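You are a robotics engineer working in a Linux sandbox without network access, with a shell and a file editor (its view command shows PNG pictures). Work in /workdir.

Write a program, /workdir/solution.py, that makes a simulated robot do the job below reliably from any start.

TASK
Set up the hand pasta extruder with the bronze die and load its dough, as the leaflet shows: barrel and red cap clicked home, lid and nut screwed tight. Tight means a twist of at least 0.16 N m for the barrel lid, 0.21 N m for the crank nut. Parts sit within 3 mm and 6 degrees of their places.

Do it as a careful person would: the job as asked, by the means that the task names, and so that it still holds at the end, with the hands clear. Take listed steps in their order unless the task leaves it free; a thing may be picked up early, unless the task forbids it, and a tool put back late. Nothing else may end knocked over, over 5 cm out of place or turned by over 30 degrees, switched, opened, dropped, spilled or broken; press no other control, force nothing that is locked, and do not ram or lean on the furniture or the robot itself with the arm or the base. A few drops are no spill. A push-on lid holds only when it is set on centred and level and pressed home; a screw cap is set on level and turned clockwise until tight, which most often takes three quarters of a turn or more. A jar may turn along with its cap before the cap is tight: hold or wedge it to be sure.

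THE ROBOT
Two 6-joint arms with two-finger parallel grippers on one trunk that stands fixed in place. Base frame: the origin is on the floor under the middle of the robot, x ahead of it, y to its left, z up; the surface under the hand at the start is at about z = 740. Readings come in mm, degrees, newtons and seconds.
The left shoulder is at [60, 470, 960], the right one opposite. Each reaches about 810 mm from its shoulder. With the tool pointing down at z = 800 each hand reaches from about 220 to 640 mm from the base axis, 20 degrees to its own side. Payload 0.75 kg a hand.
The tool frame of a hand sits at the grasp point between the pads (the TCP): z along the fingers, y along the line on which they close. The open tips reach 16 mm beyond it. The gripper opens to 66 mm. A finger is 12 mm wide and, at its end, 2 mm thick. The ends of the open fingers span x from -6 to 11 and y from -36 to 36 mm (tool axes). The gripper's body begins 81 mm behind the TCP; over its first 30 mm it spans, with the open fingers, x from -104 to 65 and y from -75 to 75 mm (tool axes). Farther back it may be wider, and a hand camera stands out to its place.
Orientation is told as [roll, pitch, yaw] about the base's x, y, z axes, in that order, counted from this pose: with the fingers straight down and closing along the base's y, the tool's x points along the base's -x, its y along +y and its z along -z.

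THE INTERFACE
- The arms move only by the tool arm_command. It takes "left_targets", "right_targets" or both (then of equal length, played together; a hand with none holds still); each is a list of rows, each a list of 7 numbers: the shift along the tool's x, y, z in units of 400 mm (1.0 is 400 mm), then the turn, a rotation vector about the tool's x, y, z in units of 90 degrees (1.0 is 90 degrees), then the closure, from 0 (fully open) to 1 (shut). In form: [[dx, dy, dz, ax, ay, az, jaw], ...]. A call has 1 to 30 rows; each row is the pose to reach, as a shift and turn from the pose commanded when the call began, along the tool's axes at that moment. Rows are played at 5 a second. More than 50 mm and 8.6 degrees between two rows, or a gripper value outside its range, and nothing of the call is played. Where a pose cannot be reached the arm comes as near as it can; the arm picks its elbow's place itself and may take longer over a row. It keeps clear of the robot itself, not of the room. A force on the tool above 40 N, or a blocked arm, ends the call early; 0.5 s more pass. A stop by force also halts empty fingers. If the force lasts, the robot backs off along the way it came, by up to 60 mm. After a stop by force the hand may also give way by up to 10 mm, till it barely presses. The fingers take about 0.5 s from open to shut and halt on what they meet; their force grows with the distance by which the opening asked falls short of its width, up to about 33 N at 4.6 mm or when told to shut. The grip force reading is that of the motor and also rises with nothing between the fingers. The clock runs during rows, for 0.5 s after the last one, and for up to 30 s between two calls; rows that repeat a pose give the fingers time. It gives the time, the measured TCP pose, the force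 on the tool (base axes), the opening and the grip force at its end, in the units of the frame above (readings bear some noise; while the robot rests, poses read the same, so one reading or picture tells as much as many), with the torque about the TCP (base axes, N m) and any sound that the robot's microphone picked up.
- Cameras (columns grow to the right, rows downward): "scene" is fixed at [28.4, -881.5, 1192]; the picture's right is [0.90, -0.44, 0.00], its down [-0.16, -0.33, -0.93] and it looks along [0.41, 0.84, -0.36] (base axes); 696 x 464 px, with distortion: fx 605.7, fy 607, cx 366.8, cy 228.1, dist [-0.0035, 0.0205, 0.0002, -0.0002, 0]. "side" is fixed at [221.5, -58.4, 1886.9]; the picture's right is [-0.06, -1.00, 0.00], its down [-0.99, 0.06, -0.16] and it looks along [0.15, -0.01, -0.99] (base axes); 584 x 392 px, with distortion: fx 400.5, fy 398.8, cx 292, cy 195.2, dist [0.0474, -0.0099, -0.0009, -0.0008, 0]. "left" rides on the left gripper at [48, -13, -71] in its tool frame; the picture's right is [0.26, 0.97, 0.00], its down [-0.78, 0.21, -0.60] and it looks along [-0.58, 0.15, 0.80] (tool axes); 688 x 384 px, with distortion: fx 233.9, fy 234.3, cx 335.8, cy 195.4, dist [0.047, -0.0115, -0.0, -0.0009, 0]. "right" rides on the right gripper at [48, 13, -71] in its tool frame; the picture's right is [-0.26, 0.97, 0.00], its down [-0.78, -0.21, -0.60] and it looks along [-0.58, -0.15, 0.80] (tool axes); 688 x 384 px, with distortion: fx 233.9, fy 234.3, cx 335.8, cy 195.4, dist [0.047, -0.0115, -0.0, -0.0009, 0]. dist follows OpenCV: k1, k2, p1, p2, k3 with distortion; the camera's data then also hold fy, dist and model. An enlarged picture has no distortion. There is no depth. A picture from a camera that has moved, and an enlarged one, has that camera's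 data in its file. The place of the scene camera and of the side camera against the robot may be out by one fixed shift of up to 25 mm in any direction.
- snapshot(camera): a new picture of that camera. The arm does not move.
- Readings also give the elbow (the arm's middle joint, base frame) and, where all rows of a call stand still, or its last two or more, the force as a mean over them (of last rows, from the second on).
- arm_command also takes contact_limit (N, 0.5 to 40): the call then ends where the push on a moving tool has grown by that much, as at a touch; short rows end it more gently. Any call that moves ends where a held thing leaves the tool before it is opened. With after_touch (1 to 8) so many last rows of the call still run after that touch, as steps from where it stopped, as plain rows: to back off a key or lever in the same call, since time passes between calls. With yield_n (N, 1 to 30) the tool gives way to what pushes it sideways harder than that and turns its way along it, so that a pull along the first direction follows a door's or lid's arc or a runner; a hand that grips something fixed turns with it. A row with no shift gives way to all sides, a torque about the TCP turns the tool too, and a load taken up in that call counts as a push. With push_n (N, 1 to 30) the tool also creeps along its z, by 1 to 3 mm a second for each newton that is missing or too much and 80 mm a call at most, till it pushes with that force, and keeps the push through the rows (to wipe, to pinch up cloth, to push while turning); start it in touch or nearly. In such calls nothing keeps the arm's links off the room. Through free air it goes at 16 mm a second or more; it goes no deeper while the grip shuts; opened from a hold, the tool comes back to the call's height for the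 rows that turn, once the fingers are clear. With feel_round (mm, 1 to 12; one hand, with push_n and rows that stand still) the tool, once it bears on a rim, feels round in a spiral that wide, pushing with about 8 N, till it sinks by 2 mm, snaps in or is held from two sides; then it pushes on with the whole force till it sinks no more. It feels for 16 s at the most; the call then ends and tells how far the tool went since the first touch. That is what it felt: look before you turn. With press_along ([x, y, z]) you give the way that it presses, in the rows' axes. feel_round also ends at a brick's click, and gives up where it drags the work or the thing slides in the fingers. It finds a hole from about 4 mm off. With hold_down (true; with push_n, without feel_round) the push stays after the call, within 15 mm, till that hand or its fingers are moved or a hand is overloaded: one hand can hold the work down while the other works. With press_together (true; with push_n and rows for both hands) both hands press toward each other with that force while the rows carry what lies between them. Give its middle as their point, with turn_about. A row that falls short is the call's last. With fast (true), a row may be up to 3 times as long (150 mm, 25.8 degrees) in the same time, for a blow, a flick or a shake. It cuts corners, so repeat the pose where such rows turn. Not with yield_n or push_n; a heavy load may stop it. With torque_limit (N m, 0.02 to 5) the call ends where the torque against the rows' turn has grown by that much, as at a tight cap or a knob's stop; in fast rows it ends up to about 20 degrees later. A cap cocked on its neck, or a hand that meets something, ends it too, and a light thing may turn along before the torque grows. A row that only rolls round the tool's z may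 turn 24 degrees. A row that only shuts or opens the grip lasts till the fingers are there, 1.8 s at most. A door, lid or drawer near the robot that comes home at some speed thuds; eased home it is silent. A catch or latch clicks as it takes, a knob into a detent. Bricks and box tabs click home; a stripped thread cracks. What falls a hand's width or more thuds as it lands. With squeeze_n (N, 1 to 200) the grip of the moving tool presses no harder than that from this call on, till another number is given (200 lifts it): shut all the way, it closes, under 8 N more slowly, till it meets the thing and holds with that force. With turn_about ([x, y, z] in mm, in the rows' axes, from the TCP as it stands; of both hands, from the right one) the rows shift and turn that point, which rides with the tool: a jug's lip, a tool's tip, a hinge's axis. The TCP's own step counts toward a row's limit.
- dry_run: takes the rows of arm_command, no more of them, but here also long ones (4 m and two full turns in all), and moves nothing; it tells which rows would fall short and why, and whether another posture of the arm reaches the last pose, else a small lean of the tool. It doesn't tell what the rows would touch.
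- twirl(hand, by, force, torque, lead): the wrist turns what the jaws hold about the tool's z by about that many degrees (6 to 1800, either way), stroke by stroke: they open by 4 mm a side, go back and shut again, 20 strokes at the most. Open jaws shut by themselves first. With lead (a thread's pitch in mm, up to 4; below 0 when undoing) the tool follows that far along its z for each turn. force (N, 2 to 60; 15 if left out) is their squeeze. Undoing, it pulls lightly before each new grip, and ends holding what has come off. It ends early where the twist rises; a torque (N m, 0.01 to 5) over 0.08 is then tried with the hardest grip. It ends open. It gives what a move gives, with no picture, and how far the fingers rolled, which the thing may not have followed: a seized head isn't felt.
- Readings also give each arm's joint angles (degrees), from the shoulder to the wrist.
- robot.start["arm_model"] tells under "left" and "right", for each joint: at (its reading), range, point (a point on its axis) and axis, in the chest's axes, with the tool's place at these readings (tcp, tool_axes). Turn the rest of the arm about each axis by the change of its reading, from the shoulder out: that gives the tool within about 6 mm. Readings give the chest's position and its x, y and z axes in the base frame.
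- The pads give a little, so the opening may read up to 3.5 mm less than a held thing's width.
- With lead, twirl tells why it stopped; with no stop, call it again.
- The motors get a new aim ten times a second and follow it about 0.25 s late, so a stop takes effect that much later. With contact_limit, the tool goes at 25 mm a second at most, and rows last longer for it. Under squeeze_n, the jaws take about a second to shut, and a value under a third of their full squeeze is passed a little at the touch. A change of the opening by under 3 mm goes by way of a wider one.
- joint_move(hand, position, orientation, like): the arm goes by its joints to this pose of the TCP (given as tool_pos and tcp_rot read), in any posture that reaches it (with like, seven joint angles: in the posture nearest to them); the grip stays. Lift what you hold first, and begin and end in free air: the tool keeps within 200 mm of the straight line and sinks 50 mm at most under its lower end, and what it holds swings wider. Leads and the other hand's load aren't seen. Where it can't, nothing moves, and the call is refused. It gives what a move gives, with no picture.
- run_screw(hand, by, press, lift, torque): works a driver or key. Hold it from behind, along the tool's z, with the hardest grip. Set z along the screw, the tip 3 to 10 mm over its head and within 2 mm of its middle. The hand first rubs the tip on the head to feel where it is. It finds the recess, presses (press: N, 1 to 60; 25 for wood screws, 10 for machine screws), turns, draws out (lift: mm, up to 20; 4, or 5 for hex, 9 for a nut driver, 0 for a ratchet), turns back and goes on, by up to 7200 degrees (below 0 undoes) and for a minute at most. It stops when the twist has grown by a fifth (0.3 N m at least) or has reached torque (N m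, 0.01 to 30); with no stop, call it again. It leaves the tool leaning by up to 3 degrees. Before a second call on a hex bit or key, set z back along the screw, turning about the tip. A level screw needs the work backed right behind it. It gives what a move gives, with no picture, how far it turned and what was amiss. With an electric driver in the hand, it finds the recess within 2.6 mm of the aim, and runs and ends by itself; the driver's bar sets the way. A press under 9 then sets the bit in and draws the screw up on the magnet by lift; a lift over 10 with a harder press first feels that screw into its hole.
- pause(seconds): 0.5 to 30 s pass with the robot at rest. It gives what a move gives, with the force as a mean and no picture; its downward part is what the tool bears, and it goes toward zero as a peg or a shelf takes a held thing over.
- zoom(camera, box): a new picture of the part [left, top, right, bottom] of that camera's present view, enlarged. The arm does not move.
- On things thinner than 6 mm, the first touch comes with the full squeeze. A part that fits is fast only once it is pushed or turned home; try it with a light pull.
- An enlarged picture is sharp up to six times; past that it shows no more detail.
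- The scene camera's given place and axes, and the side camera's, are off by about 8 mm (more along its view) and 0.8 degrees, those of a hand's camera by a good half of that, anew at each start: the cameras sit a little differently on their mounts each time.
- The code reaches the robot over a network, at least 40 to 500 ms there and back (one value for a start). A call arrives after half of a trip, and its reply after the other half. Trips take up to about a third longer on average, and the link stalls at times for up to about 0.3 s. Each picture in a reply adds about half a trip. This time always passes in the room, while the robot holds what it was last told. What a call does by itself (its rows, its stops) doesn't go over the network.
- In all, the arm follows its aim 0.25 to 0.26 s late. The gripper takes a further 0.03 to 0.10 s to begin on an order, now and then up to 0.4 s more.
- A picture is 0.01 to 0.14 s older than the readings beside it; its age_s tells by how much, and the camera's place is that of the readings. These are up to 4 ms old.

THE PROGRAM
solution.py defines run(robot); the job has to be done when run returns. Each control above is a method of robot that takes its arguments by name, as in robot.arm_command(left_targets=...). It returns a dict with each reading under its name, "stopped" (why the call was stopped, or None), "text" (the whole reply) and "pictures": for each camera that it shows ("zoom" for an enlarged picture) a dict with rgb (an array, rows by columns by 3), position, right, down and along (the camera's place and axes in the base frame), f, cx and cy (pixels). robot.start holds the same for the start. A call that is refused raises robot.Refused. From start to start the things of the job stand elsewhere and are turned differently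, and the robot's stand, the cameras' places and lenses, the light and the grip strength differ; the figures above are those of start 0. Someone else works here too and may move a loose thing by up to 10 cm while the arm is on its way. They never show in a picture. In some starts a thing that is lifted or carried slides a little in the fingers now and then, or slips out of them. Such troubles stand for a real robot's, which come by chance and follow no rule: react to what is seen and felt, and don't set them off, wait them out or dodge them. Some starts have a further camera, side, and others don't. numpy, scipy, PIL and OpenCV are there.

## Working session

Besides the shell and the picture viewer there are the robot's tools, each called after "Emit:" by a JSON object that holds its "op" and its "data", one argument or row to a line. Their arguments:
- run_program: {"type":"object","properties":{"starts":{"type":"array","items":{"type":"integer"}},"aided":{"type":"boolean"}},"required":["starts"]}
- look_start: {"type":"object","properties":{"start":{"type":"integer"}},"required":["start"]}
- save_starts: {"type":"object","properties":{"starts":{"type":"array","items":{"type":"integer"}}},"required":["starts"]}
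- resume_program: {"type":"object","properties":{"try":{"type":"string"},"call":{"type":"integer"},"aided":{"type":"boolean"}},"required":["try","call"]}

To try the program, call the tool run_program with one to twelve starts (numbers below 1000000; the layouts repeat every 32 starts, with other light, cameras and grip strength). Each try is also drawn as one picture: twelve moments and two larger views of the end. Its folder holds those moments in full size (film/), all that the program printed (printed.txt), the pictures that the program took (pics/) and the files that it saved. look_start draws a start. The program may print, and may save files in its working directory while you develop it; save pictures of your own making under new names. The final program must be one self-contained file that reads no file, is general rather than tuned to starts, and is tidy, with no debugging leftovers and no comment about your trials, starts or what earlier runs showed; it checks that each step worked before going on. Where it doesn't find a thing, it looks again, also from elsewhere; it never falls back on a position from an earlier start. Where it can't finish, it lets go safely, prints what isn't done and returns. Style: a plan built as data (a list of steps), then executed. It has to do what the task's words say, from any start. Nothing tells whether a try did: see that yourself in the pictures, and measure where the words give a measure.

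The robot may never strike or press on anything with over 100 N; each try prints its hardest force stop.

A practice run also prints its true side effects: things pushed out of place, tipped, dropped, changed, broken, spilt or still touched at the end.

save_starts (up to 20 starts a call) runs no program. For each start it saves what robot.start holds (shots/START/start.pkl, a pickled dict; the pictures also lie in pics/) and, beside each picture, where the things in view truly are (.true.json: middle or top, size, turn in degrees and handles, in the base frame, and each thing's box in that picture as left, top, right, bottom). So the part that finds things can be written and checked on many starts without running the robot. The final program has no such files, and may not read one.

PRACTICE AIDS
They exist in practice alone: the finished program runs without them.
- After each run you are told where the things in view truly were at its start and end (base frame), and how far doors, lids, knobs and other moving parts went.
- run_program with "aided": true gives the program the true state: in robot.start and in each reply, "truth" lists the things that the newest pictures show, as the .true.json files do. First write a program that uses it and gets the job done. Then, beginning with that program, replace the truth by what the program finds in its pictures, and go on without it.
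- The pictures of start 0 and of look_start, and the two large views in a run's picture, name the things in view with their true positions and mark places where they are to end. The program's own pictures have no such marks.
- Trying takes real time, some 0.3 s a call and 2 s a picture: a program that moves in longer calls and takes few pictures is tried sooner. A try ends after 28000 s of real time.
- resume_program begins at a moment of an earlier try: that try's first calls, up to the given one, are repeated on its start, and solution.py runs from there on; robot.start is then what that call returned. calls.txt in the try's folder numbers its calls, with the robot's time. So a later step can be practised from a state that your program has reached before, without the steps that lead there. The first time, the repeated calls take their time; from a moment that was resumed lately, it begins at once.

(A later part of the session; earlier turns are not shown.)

```bash
cd /workdir && cat src/50_parts.py src/55_search.py
```

```text
# ---------------------------------------------------------------- the parts

TILTS = np.arange(-150, 151, 5.0)
ALL_ROUND = np.arange(0, 360, 15.0)


class Grip:
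    """A place at which a part is held: tool poses in the part's frame, by tilt and heading."""

    def __init__(self, place, width, headings=ALL_ROUND, past=7.0, squeeze=200, cost=0.0, play=6.0):
        self.place, self.width, self.squeeze, self.cost = np.array(place, float), width, squeeze, cost
        self.opening = min(width + 2 * play, 66.0)
        self.poses = pointing(place, np.array(headings, float), TILTS[:, None]) @ shift(z=past - 16)


class Kind:
    """A sort of thing. `period` is the turn about its axis after which it looks the same; 0 if it is round."""

    def __init__(self, colour, solids, period, *grips):
        self.colour, self.shape, self.period, self.grips = colour, Shape(*solids), period, grips
        cells = self.shape.skin // np.clip(self.shape.radius / 6, 7, 14)
        self.probes = self.shape.skin[np.unique(cells, axis=0, return_index=True)[1]]

    def twins(self, pose):
        """All poses that look like this one."""
        return pose @ turn("z", np.arange(0, 360, self.period or 5))


def peg(r, low, high, bevel, at=np.eye(4)):
    return Lathe([(0, low), (r, low), (r, high - bevel), (r - bevel, high), (0, high)], at, crease=30)


def tube(inner, outer, low, high, at=np.eye(4)):
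    return Lathe([(inner, low), (outer, low), (outer, high), (inner, high)], at)


POST = shift(0, 87.8)
HOPPER = shift(64)
HANDLE = shift(85.8)
DIE = Lathe([(0, 0), (24.3, 0), (24.3, 7), (6.4, 7), (6.4, 20.6), (5.4, 21.6), (0, 21.6)])
BOW = [(0, 0, 2.2), (22.9, -30.3, 2.2), (103.4, -30.3, 2.2), (135, 0, 2.2)]

KINDS = {
    "stand": Kind("slate", [
        rounded_box((-80, 100), (-100, 112), (0, 12.2), 4.5),
        rounded_box((58, 91.7), (-20, 20), (6, 89), 4.2),
        Lathe([(20.5, 63.2), (33.9, 63.2), (33.9, 88.6), (27.3, 88.6), (25.3, 86.8), (25.3, 67.3), (20.5, 67.3)],
              crease=25),
        box((29, 60), (-15, 15), (67.9, 85.7)),
        Lathe([(0, 12.2), (7.9, 12.2), (7.9, 49.8), (3.9, 49.8), (3.9, 79.6), (2.7, 81.1), (0, 81.1)], POST),
        box((-71.4, 39), (51.9, 57.9), (12.2, 16.6)),
        box((-71.4, 39), (-57.9, -51.9), (12.2, 16.6))], 360),
    "pan": Kind("plain", [
        Lathe([(0, 0), *arc(3.9, 4.1, 4.1, -90, 0), (8, 19.8), (6.8, 19.8), *arc(4.8, 3.5, 2, 0, -90), (0, 1.5)],
              half=(41.9, 56.8))], 180,
        *[Grip((0, y, 12), 2, (0, 180)) for y in (-64, 64)],
        *[Grip((x, y, 12), 2, (90, 270), cost=0.5) for x in (-49, 49) for y in (-44, 44)]),
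    "wire arm": Kind("plain", [
        tube(4.3, 8.9, 0, 19.6), peg(7.3, 0, 23.7, 2, shift(135)),
        *[rod(a, b, 2.2) for a, b in zip(BOW, BOW[1:])], unseen(rod(BOW[0], BOW[-1], 0.5))], 360,
        Grip((0, 0, 12), 17.8)),
    "die": Kind("bronze", [DIE], 0, Grip((0, 0, 16), 12.8, past=5, play=4)),
    "steel die": Kind("plain", [DIE], 0),
    "cap": Kind("red", [peg(8.5, 0, 15.8, 2.1)], 0, Grip((0, 0, 9), 17, past=6)),
    "barrel": Kind("pale", [
        Lathe([(20.2, 0), (24.3, 0), (24.3, 15.1), (31.1, 15.1), (31.1, 20.2), (25, 20.2), (25, 150.2), (20.2, 150.2)]),
        Lathe([(0, 27.7), (20.9, 27.7), (20.9, 105.4), (17.3, 105.4), (17.3, 30.7), (0, 30.7)], HOPPER),
        Hull([(x, y, z) for y in (-12.4, 12.4) for x, z in ((22, 23), (47, 23), (22, 61.4), (47, 86.7))])], 360,
        Grip((0, 0, 130), 50, past=10, play=8)),
    "funnel": Kind("pale", [
        Lathe([(21.6, 0), (24.3, 0), (24.3, 11.8), (25.3, 11.8), (29.6, 36.1), (26.3, 36.1), (17, 10), (21.6, 10)],
              crease=60)], 0,
        Grip((0, 0, 34), 59, past=10)),
    "auger": Kind("plain", [
        tube(0, 6.9, 0, 155), box((-4.8, 4.8), (-4.8, 4.8), (155, 176)), peg(2.7, 176, 189.5, 1),
        Flight(19.3, 4, 129, 25.8, 4.7)], 90,
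        Grip((0, 0, 148), 13.8)),
    "lid": Kind("pale", [
        Lathe([(26, 0), (29.5, 0), (29.5, 17.2), (11.8, 17.2), (11.8, 29.4), (7.7, 29.4), (7.7, 13), (26, 13)])], 0,
        Grip((0, 0, 25), 23.6, past=5)),
    "crank": Kind("plain", [
        tube(5.5, 10.9, 0, 21.7), box((8, 95.4), (-6.2, 6.2), (16, 21.7)),
        Lathe([(0, 21.7), (9.4, 21.7), (10.9, 23.7), (10.9, 63), (7.6, 66.2), (0, 66.2)], HANDLE)], 360,
        Grip((85.8, 0, 42), 21.8)),
    "nut": Kind("black", [Lathe([(0, 0), (14.1, 0), (14.1, 13.4), (11, 17.6), (0, 17.6)], crease=30)], 0,
                Grip((0, 0, 9), 28, past=6)),
    "ball": Kind("yellow", [Lathe([(0, 0), *arc(0, 15, 15.2, -75, 75, 11), (0, 30)])], 0, Grip((0, 0, 15), 31, squeeze=8)),
    "pusher": Kind("pale", [
        tube(0, 16.3, 0, 4.1), tube(0, 16.3, 39.1, 43.2), box((-15.5, 15.5), (-1.5, 1.5), (4.1, 39.1)),
        box((-1.5, 1.5), (-15.5, 15.5), (4.1, 39.1)), box((-6, 6), (-7.8, 7.8), (43.2, 54)),
        tube(14.3, 20.9, -6, 6, shift(z=70.2) @ turn("y", 90))], 180,
        Grip((0, 0, 87), 12, (90, 270), past=10), Grip((0, 0, 70), 41.8, (0, 180), cost=1)),
    "board": Kind("floury", [box((-55, 55), (-35, 35), (0, 8))], 180),
    "block": Kind("beech", [box((-85, 85), (-38, 38), (0, 20))], 180),
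    "leaflet": Kind("plain", [Hull([(x, y, z) for y in (-215, 215) for x, z in ((0, 0), (150, 266), (300, 0))], 6)], 360),
}


class Part(Body):
    def __init__(self, name, kind, pose):
        self.kind = KINDS[kind]
        super().__init__(self.kind.shape, pose, name=name)

    @property
    def points(self):
        return carry(self.pose, self.kind.probes)
# ---------------------------------------------------------------- searching by colour

# Ranges of lightness, warmth and greenness (logarithmic), counted from those of the table's wood.
COLOURS = {
    "plain": ((-1.5, 3), (-1.4, -0.28), (-0.15, 0.1)),
    "pale": ((0.1, 3), (-1.4, -0.33), (-0.15, 0.1)),
    "black": ((-3, -0.05), (-1.4, -0.28), (-0.15, 0.1)),
    "slate": ((-0.8, 0.65), (-1.4, -0.48), (-0.15, 0.1)),
    "red": ((-1.5, 1), (0, 2), (-2, -0.22)),
    "yellow": ((0.1, 2), (-0.25, 0.32), (0.09, 0.4)),
    "bronze": ((-1, 0.9), (0.22, 1.2), (0.05, 0.4)),
    "beech": ((0.25, 1.3), (-0.2, 0.2), (-0.02, 0.09)),
    "floury": ((0.3, 2), (-0.7, 0.2), (-0.1, 0.1)),
}
LEVELS = np.array([2, 7, 13, 20, 30, 42, 56, 72, 90, 110, 135, 160.0])


class Palette:
    """Which pixels of a view have which colour. Those that show the robot are left out."""

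    def __init__(self, view):
        self.view = view
        columns, rows = (np.arange(4, n, 8) for n in view.size)
        rays = view.rays(np.stack(np.meshgrid(columns, rows), -1)).reshape(-1, 3)
        ends = view.eye + rays * ((view.eye[2] - TABLE) / np.maximum(-rays[:, 2:], 0.1))
        robot = [screen for screen in view.screens if not isinstance(screen, Part)]
        free = np.uint8(~screened(ends, view.eye, robot)).reshape(len(rows), -1)
        free = cv2.erode(free, np.ones((3, 3), np.uint8))
        self.free = cv2.resize(free * 255, tuple(view.size), interpolation=cv2.INTER_NEAREST)
        shades = np.log(cv2.GaussianBlur(view.rgb.astype(np.float32), (0, 0), 0.7) + 8)
        shades = shades @ np.float32([[0.3, 1, -0.5], [0.55, 0, 1], [0.15, -1, -0.5]])
        wood = shades[np.ix_(rows, columns)].reshape(-1, 3)
        wood = wood[(free.ravel() > 0) & (np.abs(wood[:, 1] - 0.55) < 0.3) & on_table(ends)]
        wood = np.median(wood, 0) if len(wood) > 20 else np.array([4.4, 0.47, 0.02])
        self.masks = {name: np.packbits(cv2.inRange(shades, *(np.array(ranges).T + wood)) & self.free)
                      for name, ranges in COLOURS.items()}

    def mask(self, colour):
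        return np.unpackbits(self.masks[colour], count=self.free.size).reshape(self.free.shape) * np.uint8(255)

    def levels(self, colour, corner, cell, size):
        """For each cell of a grid and each height: whether it has the colour, and whether it is seen at all."""
        lens = np.array([[self.view.f, 0, self.view.centre[0]], [0, self.view.f, self.view.centre[1]], [0, 0, 1]])
        picture = np.dstack([self.mask(colour), self.free])
        layers = []
        for z in LEVELS:
            plane = [[cell, 0, corner[0]], [0, cell, corner[1]], [0, 0, TABLE + z], [0, 0, 1]]
            mapping = lens @ inv(self.view.camera.pose)[:3] @ plane
            ahead = np.add.outer(np.arange(size[1]) * mapping[2, 1], np.arange(size[0]) * mapping[2, 0]) > -mapping[2, 2]
            layers.append(cv2.warpPerspective(picture, mapping, size, flags=cv2.WARP_INVERSE_MAP) * ahead[..., None])
        return np.array(layers, np.uint16)


def on_table(points):
    return (np.abs(points[..., :2] - WORK_MIDDLE) < WORK_HALF).all(-1)


def places(kind, rest, palettes, middle=WORK_MIDDLE, half=WORK_HALF, count=4):
    """Likely (score, pose) of a thing that rests on the table in a given way, best first."""
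    cell = 5.0 if kind.shape.radius > 95 else 2.5
    rest = shift(*-carry(rest, kind.shape.middle)[:2]) @ rest
    pad = int((kind.shape.radius + 6 * cell) / cell)
    size = np.int32(2 * np.ones(2) * half / cell) + 1
    corner = np.asarray(middle)[:2] - half
    hits = sum(palette.levels(kind.colour, corner - pad * cell, cell, tuple(size + 2 * pad)) for palette in palettes)
    votes = np.int16(100 * (hits[..., 0] + np.float32(20)) / (hits[..., 1] + np.float32(100)))

    random = np.random.default_rng(0)
    skin = carry(rest, random.permutation(kind.shape.skin)[:2500])
    around = random.choice(skin, 900) + 3 * cell * unit(random.normal(size=(900, 3)) * [1, 1, 0])
    inside, around = skin[:50], np.resize(around[cdist(around[:, :2], skin[:, :2]).min(1) > 2 * cell], (50, 3))
    points, signs = np.r_[inside, around], [1] * len(inside) + [-1] * len(around)
    layers = np.abs(points[:, 2:] - LEVELS).argmin(1)
    period = 360 if lean(rest) > 1 else kind.period
    yaws = np.arange(0, period or 1, 6 if kind.shape.radius > 60 else 12)
    best, which = np.zeros(size[::-1], np.int16), np.zeros(size[::-1], np.int16)
    for yaw in yaws:
        total = np.zeros_like(best)
        for (i, j), k, sign in zip(np.int32(carry(turn("z", yaw), points)[:, :2] / cell + pad + 0.5), layers, signs):
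            (np.add if sign > 0 else np.subtract)(total, votes[k, j:j + size[1], i:i + size[0]], total)
        which[total > best] = yaw
        best = np.maximum(best, total)
    found = []
    for _ in range(count):
        j, i = np.unravel_index(best.argmax(), best.shape)
        found.append((best[j, i] / 100 / len(inside),
                      shift(*(corner + cell * np.array([i, j])), TABLE) @ turn("z", float(which[j, i])) @ rest))
        cv2.circle(best, (int(i), int(j)), int(min(kind.shape.radius, 30) / cell), 0, -1)
    return found
```

```bash
cd /workdir && cat src/60_hand.py src/70_finding.py
```

```text
# ---------------------------------------------------------------- a hand

def finger_section(z):
    """The x and y ranges of the finger that lies on the +y side of shut jaws."""
    t = (16 - z) / 56
    return (-4 - 16 * t, 8 + 16 * t), (0.3 + 2.2 * t, 2.2 + 19.8 * t)


FINGERS = [Shape(Hull([(x, side * y, z) for z in (16, -70) for x, y in itertools.product(*finger_section(z))], 3))
           for side in (1, -1)]
FINGER_SPHERES = np.array([(x, np.mean(ys), z, 0.55 * np.ptp(ys))
                           for z in (15, 12, 8, 3, -3, -10, -19, -30, -44, -62) for xs, ys in [finger_section(z)]
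                           for x in np.linspace(xs[0] + 0.45 * np.ptp(ys), xs[1] - 0.45 * np.ptp(ys), 3)])
PALM = Spheres([(x, y, -98, 24) for x in (-9, 9) for y in (-58, -29, 0, 29, 58)],
               [(x, y, -85, 15) for x in (34, 54) for y in (-13, 13)],
               [(x, 0, z, 32) for x in (-45, -80) for z in (-116, -135)],
               [(0, 0, z, 46) for z in (-135, -165, -200)])
FOREARM = Spheres([(0, 0, z, 48) for z in range(0, 300, 40)])
UPPER_ARM = Spheres([(0, 0, z, 70) for z in (150, 220, 290)])
FURNITURE = [Body(Shape(Hull(list(itertools.product(*sides)), 200)), np.eye(4), name=name) for name, sides in (
    ("platform", ((150, 200), (-620, 620), (790, 835))),)]
HAND_DOWN = np.array([0, 0, -1.0, 0, 0, 0])


def paced(count):
    """Fractions of a way that take about so many rows, with a soft start and end."""
    rows = np.arange(int(count) + 3) + 1.0
    speeds = np.minimum(np.minimum(rows, rows[::-1]), 3)
    return np.cumsum(speeds) / speeds.sum()


class Hand:
    """One arm with its gripper and camera. Paths are arrays of joint readings; poses are true ones."""

    GIVE = np.array([1.33, 0.216, 0.252, 0.735, 1.55, 5.5])    # degrees for each N m

    def __init__(self, cell, side):
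        self.cell, self.side = cell, side
        self.linkage = Linkage(cell.robot.start, side)
        self.lens = cell.robot.start["pictures"][side]
        self.frame = np.array(self.lens["rgb"].shape[1::-1], float)
        self.tool = Body(PALM, np.eye(4), name=side + " hand")
        self.limbs = [Body(shape, np.eye(4), name=side + " arm") for shape in (UPPER_ARM, FOREARM)]
        self.fingers = [Body(shape, np.eye(4), self.tool, side + " finger") for shape in FINGERS]
        self.camera = Body(None, np.eye(4), self.tool)
        self.bodies = [self.tool, *self.limbs, *self.fingers]
        self.held, self.aim, self.jaw = None, None, 0.0
        self.trim, self.trim_doubt = np.zeros((6, 2)), np.zeros((6, 2, 2)) + np.diag([0.04, 0.01])
        self.read(cell.robot.start)

    @property
    def other(self):
        return next(hand for hand in self.cell.hands if hand is not self)

    def read(self, reply):
        self.reply = {key[len(self.side) + 1:]: value for key, value in reply.items() if key.startswith(self.side)}
        self.joints = self.linkage.solve(inv(self.linkage.shoulder) @ read_pose(reply, self.side))
        self.width = self.reply["gripper_width"]
        self.update()

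    def update(self):
        links = self.linkage.links(self.joints)
        self.limbs[0].pose, self.limbs[1].pose, self.tool.pose = links[1], links[2], links[5]
        self.camera.local = self.linkage.mount()
        self.fingers[0].local, self.fingers[1].local = shift(y=self.width / 2), shift(y=-self.width / 2)

    # ---- moving

    def sync(self):
        """Gives the arm a known aim at which it rests where it is; rows count from that aim."""
        self.aim = self.joints - self.linkage.sag(self.joints)[0] - self.trim[:, 0]
        pose = self.linkage.shoulder @ self.linkage.frames(self.aim)[-1]
        angles = Rotation.from_matrix(pose[:3, :3] @ DOWNWARD).as_euler("xyz", degrees=True)
        self.cell.call("joint_move", hand=self.side, position=pose[:3, 3].tolist(), orientation=angles.tolist(),
                       like=self.reply["joint angles"])

    def send(self, aims, **options):
        if self.aim is None:
            self.sync()
        for k in range(0, len(aims), 30):
            steps = inv(self.linkage.frames(self.aim)[-1]) @ self.linkage.frames(aims[k:k + 30])[-1]
            spins = Rotation.from_matrix(steps[:, :3, :3]).as_rotvec(degrees=True)
            rows = np.c_[steps[:, :3, 3] / 400, spins / 90, np.full(len(steps), self.jaw)]
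            reply = self.cell.call("arm_command", **{self.side + "_targets": rows.tolist()}, **options)
            if reply["stopped"]:
                self.sync()
                raise Trouble(f"the {self.side} arm was stopped ({reply['stopped']})")
            self.aim = aims[k:k + 30][-1]

    def follow(self, path, wrench=None):
        """Follows a path, leading each joint by its friction. A wrench (N, N m; by row) is exerted on the way."""
        path = np.array(path)
        if self.linkage.slack(path).min() < -3:
            raise Trouble(f"the {self.side} arm does not reach")
        ways, last = [np.zeros(6)], self.joints
        for row in path:
            moves = np.abs(row - last) > 0.02
            ways.append(np.where(moves, np.sign(row - last), ways[-1]))
            last = np.where(moves, row, last)
        hang, stick = self.linkage.sag(path)
        rests = path - hang - self.trim[:, 0]
        aims = rests + ways[1:] * (stick + self.trim[:, 1])
        if wrench is not None:
            levers = self.linkage.jacobian(path[-1], carry(self.linkage.tool(path[-1]), self.tip))
            aims = aims + (wrench * np.repeat([np.degrees(0.001), 1], 3)) @ levers * self.GIVE
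        self.send(np.vstack([aims, aims[-1], aims[-1], rests[-1]]))
        if wrench is None:
            self.learn(self.joints - path[-1], ways[-1])

    def learn(self, misses, ways):
        """Corrects each joint's sag and friction by where a free move ended."""
        for miss, way, trim, doubt in zip(misses, ways, self.trim, self.trim_doubt):
            doubt += np.diag([0.003, 0.0003])
            if way:
                effect = np.array([1, -way])
                gain = doubt @ effect / (effect @ doubt @ effect + 0.003)
                trim += gain * np.clip(miss, -0.5, 0.5)
                doubt -= np.outer(gain, effect @ doubt)

    @property
    def tip(self):
        """The point that has to be exact, in the tool's frame: a held part's foot, or the fingertips."""
        return self.held.local[:3, 3] if self.held else np.array([0, 0, 9.0])

    def line(self, start, goal, fractions):
        step = gap(start, goal)
        return self.linkage.joints(np.array([nudged(start, step * t) for t in fractions]))

    def glide(self, goal, pace=12.0, wrench=None):
        """Goes straight to a pose, by `pace` mm a row."""
        step = gap(self.tool.pose, goal)
        self.follow(self.line(self.tool.pose, goal, paced(max(norm(step[:3]) / pace, norm(step[3:]) / 5))), wrench)

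    def settle(self, goal, tolerance=0.5):
        """Closes in on a nearby pose in free air. Returns how far off the tip stays."""
        for attempt in range(7):
            tip = carry(self.tool.pose, self.tip)
            miss, askew = carry(goal, self.tip) - tip, norm(gap(self.tool.pose, goal)[3:]) > 0.6 + 0.1 * attempt
            if attempt == 6 or (norm(miss * [1, 1, 0.5]) < tolerance and not askew):
                return norm(miss)
            coarse = np.linalg.solve(self.linkage.jacobian(self.joints, tip)[:3, :3], miss)
            self.follow([self.linkage.joints(goal) if askew else self.joints + np.r_[coarse, 0, 0, 0]])

    def travel(self, goal):
        """Goes to a posture by a way that is clear."""
        path = []
        for start, end in itertools.pairwise(self.way_to(goal)):
            poses = self.linkage.tool(np.linspace(start, end, 9))
            steps = np.array([gap(a, b) for a, b in itertools.pairwise(poses)])
            rows = 8 * max(norm(steps[:, :3], axis=1).max() / 36, norm(steps[:, 3:], axis=1).max() / 7)
            path += list(start + np.outer(paced(max(rows, np.abs(end - start).max() / 9)), end - start))
        self.follow(path)
        if np.abs(self.joints - goal).max() > 2.5:
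            self.sync()
            raise Trouble(f"the {self.side} arm fell short")

    def open(self, width=66.0):
        self.jaw = float(np.clip(1 - width / 66, 0, 1))
        self.wait(3)

    def shut(self, squeeze):
        self.jaw = 1.0
        self.wait(5, squeeze_n=squeeze)

    def wait(self, rows, **options):
        if self.aim is None:
            self.sync()
        self.send(np.tile(self.aim, (rows, 1)), **options)

    # ---- keeping clear

    def room(self, path, width=None, ignore=(), loaded=True):
        """For each posture, how near the arm and what it holds come to anything else (30 mm at most)."""
        links = self.linkage.links(np.nan_to_num(path))
        finger = FINGER_SPHERES + [0, (self.width if width is None else width) / 2, 0, 0]
        tool = [PALM.rows, finger, finger * [1, -1, 1, 1]]
        if loaded and self.held:
            tool.append(np.pad(carry(self.held.local, self.held.kind.probes), ((0, 0), (0, 1))))
        things = [thing for thing in self.cell.things + self.other.bodies + FURNITURE
                  if thing is not self.held and thing not in ignore]
        places, sizes = np.array([thing.middle for thing in things]), np.array([t.shape.radius for t in things])
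        room = np.full(len(path), 30.0)
        for link, rows in [(links[2], FOREARM.rows)] + [(links[5], rows) for rows in tool]:
            group = Spheres(rows)
            centres = carry(link, group.centres)
            room = np.minimum(room, (centres[..., 2] - group.radii).min(1) - self.cell.floor)
            near = cdist(carry(link, [group.middle])[:, 0], places) < sizes + group.radius + 30
            for thing, which in zip(things, near.T):
                if which.any():
                    away = thing.shape.distance(carry(inv(thing.pose), centres[which].reshape(-1, 3)))
                    room[which] = np.minimum(room[which], (away.reshape(which.sum(), -1) - group.radii).min(1))
        return np.where(self.linkage.slack(path) < -3, -99, room)

    def way_to(self, goal, margin=15.0):
        """Postures from here to the goal between which the arm keeps clear."""
        random = self.cell.random
        ends = np.array([self.joints, goal])
        tight = np.minimum(self.room(ends), margin) - 1
        detours = random.uniform([-25, -35, -25, -15, -10, -20], [25, 0, 30, 15, 10, 20], (150, 6))
        detours[:, 4] -= detours[:, 1] + detours[:, 2]
        shares = np.clip(random.uniform(-0.5, 1.5, (150, 1)), 0, 1)
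        detours = ends[0] + shares * (goal - ends[0]) + detours * random.uniform(0.1, 1.2, (150, 1))
        weights = np.array([1, 1, 0.7, 0.35, 0.35, 0.2])

        def clear(a, b):
            path = np.linspace(a, b, int(norm((b - a) * weights) / 1.2) + 3)
            need = np.minimum((tight + 0.7 * cdist(path * weights, ends * weights)).min(1), margin)
            return all((self.room(path[k::4]) >= need[k::4]).all() for k in (2, 0, 1, 3) if k < len(path))

        if clear(*ends):
            return ends
        nodes = np.r_[ends, detours[(self.room(detours) > margin) & (self.linkage.slack(detours) > 0)]]
        lengths, passed = cdist(nodes * weights, nodes * weights) + 6, set()
        for _ in range(600):
            total, before = dijkstra(lengths, indices=1, return_predecessors=True)
            if np.isinf(total[0]):
                break
            way = [0]
            while way[-1] != 1:
                way.append(before[way[-1]])
            for a, b in itertools.pairwise(way):
                if (a, b) not in passed and not clear(nodes[a], nodes[b]):
                    lengths[a, b] = lengths[b, a] = np.inf
                    break
                passed.add((a, b))
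            else:
                return nodes[way]
        raise Trouble(f"no clear way for the {self.side} arm")

    def strain(self, path):
        """How awkward postures are; infinite where out of reach."""
        slack = self.linkage.slack(path)
        cost = (np.maximum(12 - slack, 0) / 8) ** 2 + (path[..., 3] / 130) ** 2 + (path[..., 5] / 200) ** 2
        return np.where(slack > 0, cost, np.inf)

    # ---- looking

    def pixels(self, points):
        """Where points of the camera's frame lie in its own, distorted picture."""
        flat = np.clip(points[:, :2] / np.maximum(points[:, 2:], 10), -1.6, 1.6)
        spread = (flat ** 2).sum(1, keepdims=True)
        flat = flat * (1 + self.lens["dist"][0] * spread + self.lens["dist"][1] * spread ** 2)
        return [self.lens["cx"], self.lens["cy"]] + self.lens["f"] * flat

    def zoom(self, points=None, border=6.0):
        """A view that just takes in the points with a border in mm; without points, all that the camera sees."""
        low, high = np.zeros(2), self.frame
        if points is not None:
            local, border = carry(inv(self.camera.pose), points), np.array([border, border, 0])
            low, high = np.clip([self.pixels(local - border).min(0), self.pixels(local + border).max(0)], low, high)
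            half = np.maximum(high - low, self.frame / 6) / 2
            middle = np.clip((low + high) / 2, half, self.frame - half)
            low, high = middle - half, middle + half
        frame = np.clip([low, high], 0, self.frame).round(1).ravel().tolist()
        picture = self.cell.robot.zoom(camera=self.side, box=frame)["pictures"]["zoom"]
        robot = [Body(body.shape, body.pose) for body in self.fingers + self.other.bodies]
        return View(picture, Body(None, self.camera.pose), robot + self.cell.things)

    def vantage(self, points, distance, slope, across=None, unlike=(), ignore=()):
        """A clear posture from which the camera sees the points, at about this distance and downward slope.

        A view at right angles to the direction `across` is preferred, and a posture `unlike` the given ones.
        """
        heading, tilt, roll, ahead, aside, scale = self.cell.random.uniform(
            [-180, -45, -45, 10, -10, 0.85], [180, 75, 45, 38, 10, 2.2], (5000, 6)).T
        poses = pointing((0, 0, 0), heading, tilt, roll)
        sights = (poses @ turn("y", -ahead) @ turn("x", aside))[:, :3, 2]
        eyes = (points.min(0) + points.max(0)) / 2 - sights * distance * scale[:, None]
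        poses[:, :3, 3] = eyes - (poses @ self.camera.local)[:, :3, 3]
        postures = self.linkage.joints(poses)
        costs = self.strain(postures) + ((np.degrees(np.arcsin(-sights[:, 2])) - slope) / 15) ** 2 + 2 * scale
        postures = np.nan_to_num(postures)
        costs += np.abs(postures - self.joints).max(1) / 90
        if across is not None:
            costs += 4 * (sights @ unit(across)) ** 2
        if len(unlike):
            costs += 200 / (cdist(postures, unlike).min(1) + 10)
        best = np.argsort(costs)[:min(200, np.isfinite(costs).sum())]
        best = best[self.room(postures[best]) > 15][:40] if len(best) else best
        if not len(best):
            raise Trouble(f"no place to look from for the {self.side} hand")
        screens = [thing for thing in self.cell.things + self.other.bodies if thing not in ignore]
        some = points[::len(points) // 40 + 1]
        choice, least = None, np.inf
        for k in best:
            if costs[k] < least:
                fingers = [Body(finger.shape, poses[k] @ finger.local) for finger in self.fingers]
                pixels = self.pixels(carry(inv(poses[k] @ self.camera.local), some))
                outside = ((pixels < 12) | (pixels > self.frame - 12)).any(1)
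                cost = costs[k] + 12 * (outside | screened(some, eyes[k], screens + fingers)).mean()
                choice, least = (k, cost) if cost < least else (choice, least)
        return postures[choice]


class Cell:
    """The robot and all that is known about the things in front of it."""

    def __init__(self, robot):
        self.robot, self.things = robot, []
        self.floor = TABLE + 210    # the hands stay above the tallest part until all parts are found
        self.random = np.random.default_rng(0)
        self.hands = [Hand(self, "left"), Hand(self, "right")]

    def __getitem__(self, name):
        return next((thing for thing in self.things if thing.name == name), None)

    def call(self, name, **arguments):
        reply = getattr(self.robot, name)(**arguments)
        for hand in self.hands:
            hand.read(reply)
        return reply
# ---------------------------------------------------------------- finding things

OVERLOOKS = [((300, 140, 1080), (-22, -6, 10, 26)), ((390, 400, 1070), (20, 4, -12, -27))]
PARKING = (290, 500, 1090)


def own_side(hand, place):
    return np.multiply(place, [1, 1 if hand.side == "left" else -1, 1])


def park(hand):
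    posture = hand.linkage.joints(pointing(own_side(hand, PARKING), 0, 10))
    if np.abs(posture - hand.joints).max() > 5:
        hand.travel(posture)


def overlook(hand):
    """Wide views of the table from above, each with the posture in which it was taken."""
    shots = []
    for place, tilts in OVERLOOKS:
        for tilt in tilts:
            pose = pointing(own_side(hand, place), 0, tilt)
            hand.travel(hand.linkage.solve(inv(hand.linkage.shoulder) @ pose))
            shots.append((hand.joints, Palette(hand.zoom())))
    return shots


def sight_stand(hand, guess):
    """The stand's pose as this hand sees it, the camera's pose against it, and the covariance of that."""
    stand, known = Part("stand", "stand", guess), len(hand.linkage.sightings)
    view = hand.zoom(stand.points, 20 if known > 2 else 50)
    view.screens = [screen for screen in view.screens if screen.name != "stand"]
    spot = places(stand.kind, np.eye(4), [Palette(view)], stand.middle, 70, 1)[0][1] @ shift(*stand.shape.middle)
    yaws = [bearing(guess[:, 0])] if known else sorted(wrap(bearing(spot[:, 0]) + np.arange(0, 360, 90)), key=abs)
    believed = view.camera.pose
    for dx, dy, yaw in itertools.product((0, -18, 18), (0, -18, 18), yaws):
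        stand.pose = shift(dx, dy) @ shift(*spot[:3, 3]) @ turn("z", yaw) @ shift(*-stand.shape.middle)
        view.camera.pose = believed
        fit([(view, stand)], {stand: loose(15, 8, 2, 8)}, (16, 10, 6))
        level = shift(*stand.pose[:2, 3], TABLE) @ turn("z", bearing(stand.pose[:, 0]))
        stand.pose, view.camera.pose = level, level @ inv(stand.pose) @ believed
        spread = fit([(view, stand)], {view.camera: loose(30, 30, 5, 5)}, (5, 3, 1.5, 0.8), 600)[view.camera]
        if Outline(view, stand, 600).support() > 0.62:
            return stand.pose, view.camera.pose, 4 * spread
    raise Trouble("the stand is not made out")


def calibrate(hand, shots):
    """Finds the stand and looks at it from several postures to learn the arm's errors."""
    cell, linkage = hand.cell, hand.linkage
    guesses = [pose for _, pose in places(KINDS["stand"], np.eye(4), [palette for _, palette in shots], count=3)]
    for attempt in range(16):
        stand = cell["stand"] if linkage.sightings else Part("stand", "stand", guesses[attempt // 2 % 3])
        visited = [joints for joints, _, _ in linkage.sightings]
        hand.travel(hand.vantage(stand.points, 360, 55, ignore=cell.things, unlike=visited))
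        try:
            seen, camera, spread = sight_stand(hand, stand.pose)
        except Trouble:
            continue
        if not cell["stand"]:
            cell.things.append(Part("stand", "stand", seen))
        linkage.calibrate(hand.joints, cell["stand"].pose @ inv(seen) @ camera, spread)
        hand.update()
        if len(linkage.sightings) == 7:
            return
    raise Trouble("the stand is not found")


def get_bearings(cell):
    """Surveys the table and calibrates both arms. Returns the survey's palettes."""
    shots = {}
    for hand in cell.hands:
        park(hand.other)
        shots[hand] = overlook(hand)
        calibrate(hand, shots[hand])
    left, right = (hand.linkage.base()[:2, 3] for hand in cell.hands)
    drawn = np.mean([hand.linkage.shoulder[:2, 3] for hand in cell.hands], 0)
    correction = shift(*drawn) @ turn("z", 90 - bearing(left - right)) @ shift(*-(left + right) / 2)
    cell["stand"].pose = correction @ cell["stand"].pose
    for hand in cell.hands:
        hand.linkage.recentre(correction)
        hand.update()
        for joints, palette in shots[hand]:
            palette.view.camera.pose = hand.linkage.tool(joints) @ hand.linkage.mount()
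    return [palette for hand in cell.hands for _, palette in shots[hand]]
```

```bash
cd /workdir && cat dev/base.py dev/e1.py dev/e2.py tools/lib.py tools/build.py tools/lay.py; ls runs view; cat tools/plot.py
```

```text
# development harness: log, checkpoints, overlays
import pickle, time, os, traceback, re
cv2.setNumThreads(1)
np.set_printoptions(suppress=True, linewidth=220, precision=1)
class Dev: robot=None; n=0; pic=0
def log(*a):
    r=Dev.robot
    with open('log.txt','a') as f: print(f'{r.count:4d} {r.clock:6.1f} {time.process_time():5.1f}',*[f'{x:.2f}' if isinstance(x,float) else x for x in a],file=f)
class Proxy:
    def __init__(s,robot): s._r=robot; s.start=robot.start; s.Refused=robot.Refused; s.count=0; s.clock=0.; s.truth={}; s.note(robot.start); Dev.robot=s
    def note(s,r):
        for t in r.get('truth') or []:
            n=t['name']
            if n=='firm dough ball':
                b=[k for k in(n,n+'2') if k in s.truth]; d=[norm(np.subtract(s.truth[k]['centre'],t['centre'])) for k in b]
                n=n if not b else n+'2' if len(b)==1 and d[0]>10 else b[int(np.argmin(d))]
            s.truth[n]=t
    def __getattr__(s,name):
        def f(**kw):
            s.count+=1; r=getattr(s._r,name)(**kw); s.clock=r.get('clock',s.clock); s.note(r); s.last=r
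            x=[l for l in r['text'].splitlines() if not re.match(r'(left_|right_|chest|clock|truth)',l) and l.strip()]
            k=re.sub(r'[-\d.]+','',' '.join(x))
            if name not in('zoom','snapshot') and (r.get('stopped') or k not in SEEN or re.search('sound|hear|click|thud|crack',k)): SEEN.add(k); log('TEXT',name,' | '.join(x)[:400])
            return r
        return f
SEEN=set()
TN={'small floured pan':'pan','swing wire arm':'wire arm','bronze rigatoni die':'die','hopper funnel':'funnel','feed auger':'auger','extruder crank':'crank','firm dough ball':'ball','firm dough ball2':'ball','loop pusher':'pusher','post cap':'cap','extruder barrel':'barrel','barrel lid':'lid','crank nut':'nut','steel spaghetti die':'steel die','extruder stand':'stand','dough board':'board','drying block':'block'}
def true(name):
    t=[t for k,t in Dev.robot.truth.items() if TN.get(k)==name]
    return ' '.join(f"TRUE{x['centre']} yaw {x['yaw']} tilt {x['tilt']} z {x['foot_top_z']}" for x in t)
def truepose(t):
    n=TN[t['name']]; s=KINDS[n].shape; R=turn('z',t['yaw']+(90 if n=='stand' else 0))
    if n=='crank' and t['tilt']>45: R=R@turn('x',90)
    T=shift(*t['centre'])@R@shift(*-s.middle)
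    T[2,3]=max(740,t['foot_top_z'][0])+(11 if n=='crank' else 0)
    return T
def overlay(view,bodies,k=1,most=900):
    im=cv2.resize(np.ascontiguousarray(view.rgb[:,:,::-1]),None,fx=k,fy=k,interpolation=cv2.INTER_CUBIC)
    for i,b in enumerate(bodies):
        o=Outline(view,b,most)
        if len(o.rows)<1: continue
        o.project()
        for p in (o.pixels+.5)*k-.5: cv2.circle(im,tuple(int(x) for x in np.round(p*16)),14,[(0,255,0),(255,0,255),(0,255,255),(255,255,0),(0,0,255)][i%5],-1,cv2.LINE_AA,4)
    return im
def show(tag,views,bodies):
    Dev.pic+=1; os.makedirs('o',exist_ok=True)
    cv2.imwrite(f'o/{Dev.robot.count:04d}_{tag.replace(" ","")}.jpg',np.hstack([overlay(v,bodies)[:382,:688] for v in views]),[1,88])
def freeze(b): return dict(name=b.name,kind=[k for k,v in KINDS.items() if v is b.kind][0],pose=b.pose,rides=b.rides and b.rides.name,extra={k:v for k,v in vars(b).items() if k not in('name','kind','shape','local','rides','grip')})
def save(cell,tag):
    os.makedirs('ck',exist_ok=True)
    st=dict(start={**cell.robot.start,'pictures':{h:{**cell.robot.start['pictures'][h],'rgb':np.zeros((384,688,0))} for h in('left','right')}},count=cell.robot.count,truth=cell.robot.truth,things=[freeze(b) for b in cell.things],cell={k:v for k,v in vars(cell).items() if k not in('robot','things','hands')},
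      hands=[({k:getattr(h,k) for k in('aim','jaw','trim','trim_doubt','joints','width')},vars(h.linkage),h.held and h.held.name) for h in cell.hands])
    pickle.dump(st,open(f'ck/{cell.robot.count}.pkl','wb')); log('CHECKPOINT',tag)
def load(robot,path):
    st=pickle.load(open(path,'rb')); now=robot.start; robot.start=st['start']; robot.count=st['count']; robot.truth={**st['truth'],**robot.truth}
    cell=Cell(robot); vars(cell).update(st['cell'])
    for t in st['things']: p=Part(t['name'],t['kind'],t['pose']); vars(p).update(t['extra']); cell.things.append(p)
    for h,(a,l,held) in zip(cell.hands,st['hands']):
        vars(h).update(a); vars(h.linkage).update(l); h.update()
        if held: h.held=cell[held]; h.held.ride(h.tool)
        if now and 'left_tool_pos' in now: h.read(now)
    for t in st['things']:
        if t['rides'] and cell[t['rides']]: cell[t['name']].ride(cell[t['rides']])
    return cell
def viewdata(v): return dict(rgb=v.rgb,f=v.f,cx=v.centre[0],cy=v.centre[1],pose=v.camera.pose,robot=[([PALM,FOREARM,UPPER_ARM,*FINGERS].index(b.shape),b.pose) for b in v.screens if not isinstance(b,Part)])
def run(robot):
    robot=Proxy(robot)
    try: experiment(robot)
    except Exception: log(traceback.format_exc()); print(traceback.format_exc().splitlines()[-1])
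    log('END')
_ss=sight_stand
def sight_stand(hand,guess):
    try: r=_ss(hand,guess)
    except Trouble: log('no stand'); raise
    st=hand.cell['stand']
    log(hand.side,hand.joints,'seen',r[0][:2,3],bearing(r[0][:,0]),'guess',guess[:2,3],bearing(guess[:,0]),'surprise',st and np.round(gap(hand.camera.pose,st.pose@inv(r[0])@r[1]),2).tolist()); return r
def experiment(robot):
    cell=Cell(robot); P=get_bearings(cell); log('stand',cell['stand'].pose[:3,3],bearing(cell['stand'].pose[:,0]),true('stand'))
    for h in cell.hands: log(h.linkage.errors,np.round(h.trim,2).tolist())
    park(cell.hands[1]); save(cell,'bearings')
    V=[]
    h=cell.hands[0]
    for p in(pointing((420,200,1000),-130,20),pointing((330,0,1050),-100,10)):
        h.travel(h.linkage.joints(p)); V.append(viewdata(h.zoom()))
    pickle.dump(([viewdata(p.view) for p in P],robot.truth,cell['stand'].pose,V),open('survey.pkl','wb'))
    for k in range(5):
        p=pointing((440+10*k,100,1020),-40,35); h.travel(h.linkage.joints(shift(z=40)@p)); h.glide(p); e=gap(h.tool.pose,p); n=robot.count; m=h.settle(p,.4); log('glide',e,'settle',robot.count-n,gap(h.tool.pose,p))
        for i in range(3): p=shift(z=-4)@h.tool.pose; h.glide(p,3); log('   down',gap(h.tool.pose,p))
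def experiment(robot):
    cell=load(robot,'/workdir/runs/010_start0/ck/66.pkl'); h=cell.hands[0]; rng=np.random.default_rng(1); D=[]; st=cell['stand']
    q0=h.linkage.joints(pointing((400,90,1000),-45,12)); h.travel(q0); c=h.aim.copy(); stick=h.linkage.sag(q0)[1]
    def rec(tag):
        v=h.zoom(st.points,10); p=picture_pose(robot.last['pictures']['zoom']); fit([(v,st)],{v.camera:loose(10,10,2,2)},(4,2,1,.8),900)
        D.append((tag,h.aim.copy(),h.joints.copy(),dict(h.reply),p,v.camera.pose))
    for k in range(12):
        h.send(np.array([c+stick*[0,.5,0,0,0,0]]*2+[c])); rec('pulse')
        cell.call('pause',seconds=.5); rec('pause')
    for k in range(8): h.wait(1); rec('still')
    for k in range(12): h.send(np.array([c+stick*[0,.5,0,0,0,0]]*2+[c]*5)); rec('pulse+hold')
    for k in range(16): h.send(np.array([c+[0,0,0,0,.05*(k+1),0]])); rec('j4')
    pickle.dump((D,vars(h.linkage)),open('pulse.pkl','wb'))
import glob,sys,pickle,json,time,os
sys.path.insert(0,'/workdir/tools')
for _f in sorted(glob.glob('/workdir/src/[0-9][0-9]_*.py')):
    exec(compile(open(_f).read(),_f,'exec'))
from mont import mont
from plot import plot
np.set_printoptions(suppress=True,linewidth=220,precision=2)
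def campose(p):
    T=np.eye(4); R=np.c_[p['right'],p['down'],p['along']]; u,_,v=np.linalg.svd(R); T[:3,:3]=u@v; T[:3,3]=p['position']; return T
def overlay(view,bodies,k=1,crop=None,most=900,col=None):
    im=cv2.resize(np.ascontiguousarray(view.rgb[:,:,::-1]),None,fx=k,fy=k,interpolation=cv2.INTER_CUBIC); allp=[]
    for i,b in enumerate(bodies):
        o=Outline(view,b,most)
        if len(o.rows)<1: continue
        o.project(); allp.append(o.pixels)
        for p in (o.pixels+.5)*k-.5: cv2.circle(im,tuple(int(x) for x in np.round(p*16)),8,col or [(0,255,0),(255,0,255),(0,255,255),(255,255,0),(0,0,255)][i%5],-1,cv2.LINE_AA,4)
    if crop and allp:
        p=allp[0]*k; c=(p.min(0)+p.max(0))/2; r=np.ptp(p,axis=0).max()/2*1.12+4; s=crop/(2*r)
        im=cv2.warpAffine(im,np.array([[s,0,crop/2-s*c[0]],[0,s,crop/2-s*c[1]]]),(crop,crop),flags=cv2.INTER_AREA)
    return im
TN={'small floured pan':'pan','swing wire arm':'wire arm','bronze rigatoni die':'die','hopper funnel':'funnel','feed auger':'auger','extruder crank':'crank','firm dough ball':'ball','loop pusher':'pusher','post cap':'cap','extruder barrel':'barrel','barrel lid':'lid','crank nut':'nut','steel spaghetti die':'steel die','extruder stand':'stand','dough board':'board','drying block':'block'}
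def undist(p):
    K=np.array([[p['f'],0,p['cx']],[0,p['fy'],p['cy']],[0,0,1]]); K2=K.copy(); K2[1,1]=p['f']
    return dict(p,rgb=cv2.undistort(p['rgb'],K,np.array(p['dist']),None,K2))
class Still:
    def __init__(s,n): s.start=pickle.load(open(f'/workdir/shots/{n}/start.pkl','rb'))
    def zoom(s,camera,box): return {'pictures':{'zoom':undist(s.start['pictures'][camera])}}
def loadpic(f):
    p=json.load(open(f[:-4]+'.json')); p['rgb']=cv2.imread(f)[:,:,::-1].copy(); return p
import glob,sys
parts=[open(f).read().rstrip('\n') for f in sorted(glob.glob('/workdir/src/[0-9][0-9]_*.py'))]
extra=[open(f).read() if f.endswith('.py') else f for f in sys.argv[1:]]
s='\n\n\n'.join(parts+extra)+'\n'
compile(s,'solution.py','exec'); open('/workdir/solution.py','w').write(s); print(len(s.splitlines()),'lines')
import json,glob,pickle,sys,numpy as np
def truth(s):
    T={}
    for f in glob.glob(f'/workdir/shots/{s}/pics/*.true.json'):
        for t in json.load(open(f))['things']:
            k=(t['name'],tuple(t['centre']))
            T[k]=t
    return list(T.values())
if __name__=='__main__':
    rows={}
    for s in range(int(sys.argv[1]),int(sys.argv[2])):
        st=pickle.load(open(f'shots/{s}/start.pkl','rb'))
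        print(s,list(st['pictures']),st['left_tool_pos'],st['right_tool_pos'],st['pictures']['scene']['position'],st['pictures'].get('side',{}).get('position'), [ (p['rgb'].shape[:2],p['f']) for p in st['pictures'].values()])
        for t in truth(s): rows.setdefault(t['name'],[]).append((s,t))
    for n,l in rows.items():
        print(n,len(l),set((tuple(t['size']),t['tilt']) for s,t in l))
        print('   ',' '.join(f"{s}:({t['centre'][0]:.0f},{t['centre'][1]:.0f},{t['centre'][2]:.0f},{t['yaw']:.0f})" for s,t in l))
runs:
001_start0
003_start5
004_start5
005_start0
006_start15
006_start2
007_start11
007_start17
007_start4
007_start6
008_start12
008_start3
008_start5
009_start0
009_start13
009_start8
010_start0
010_start8
011_start0
012_start0

view:
000_right.png
007_right.png
a.png
b.png
leaf.png
leafrect.png
import cv2,numpy as np
COL=[(255,0,0),(0,140,0),(0,0,255),(200,0,200),(0,160,200),(0,0,0),(160,160,0)]
def plot(series,title='',w=300,h=240,lines=True):
    im=np.full((h,w,3),255,np.uint8)
    X=np.concatenate([s[0] for s in series]);Y=np.concatenate([s[1] for s in series])
    x0,x1,y0,y1=X.min(),X.max()+1e-9,Y.min(),Y.max()+1e-9
    f=lambda x,y:(int(35+(x-x0)/(x1-x0)*(w-45)),int(h-20-(y-y0)/(y1-y0)*(h-40)))
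    for y in np.linspace(y0,y1,5):
        cv2.line(im,f(x0,y),f(x1,y),(220,220,220)); cv2.putText(im,f'{y:.2f}',(0,f(x0,y)[1]),0,.33,(0,0,0))
    for x in np.linspace(x0,x1,4): cv2.putText(im,f'{x:.1f}',(f(x,y0)[0]-15,h-4),0,.33,(0,0,0))
    for k,(x,y) in enumerate(series):
        p=[f(a,b) for a,b in zip(x,y)]
        if lines: cv2.polylines(im,[np.int32(p)],False,COL[k%7],1,cv2.LINE_AA)
        for q in p: cv2.circle(im,q,1 if lines else 2,COL[k%7],-1)
    cv2.putText(im,title,(40,12),0,.4,(0,0,0)); return im
```

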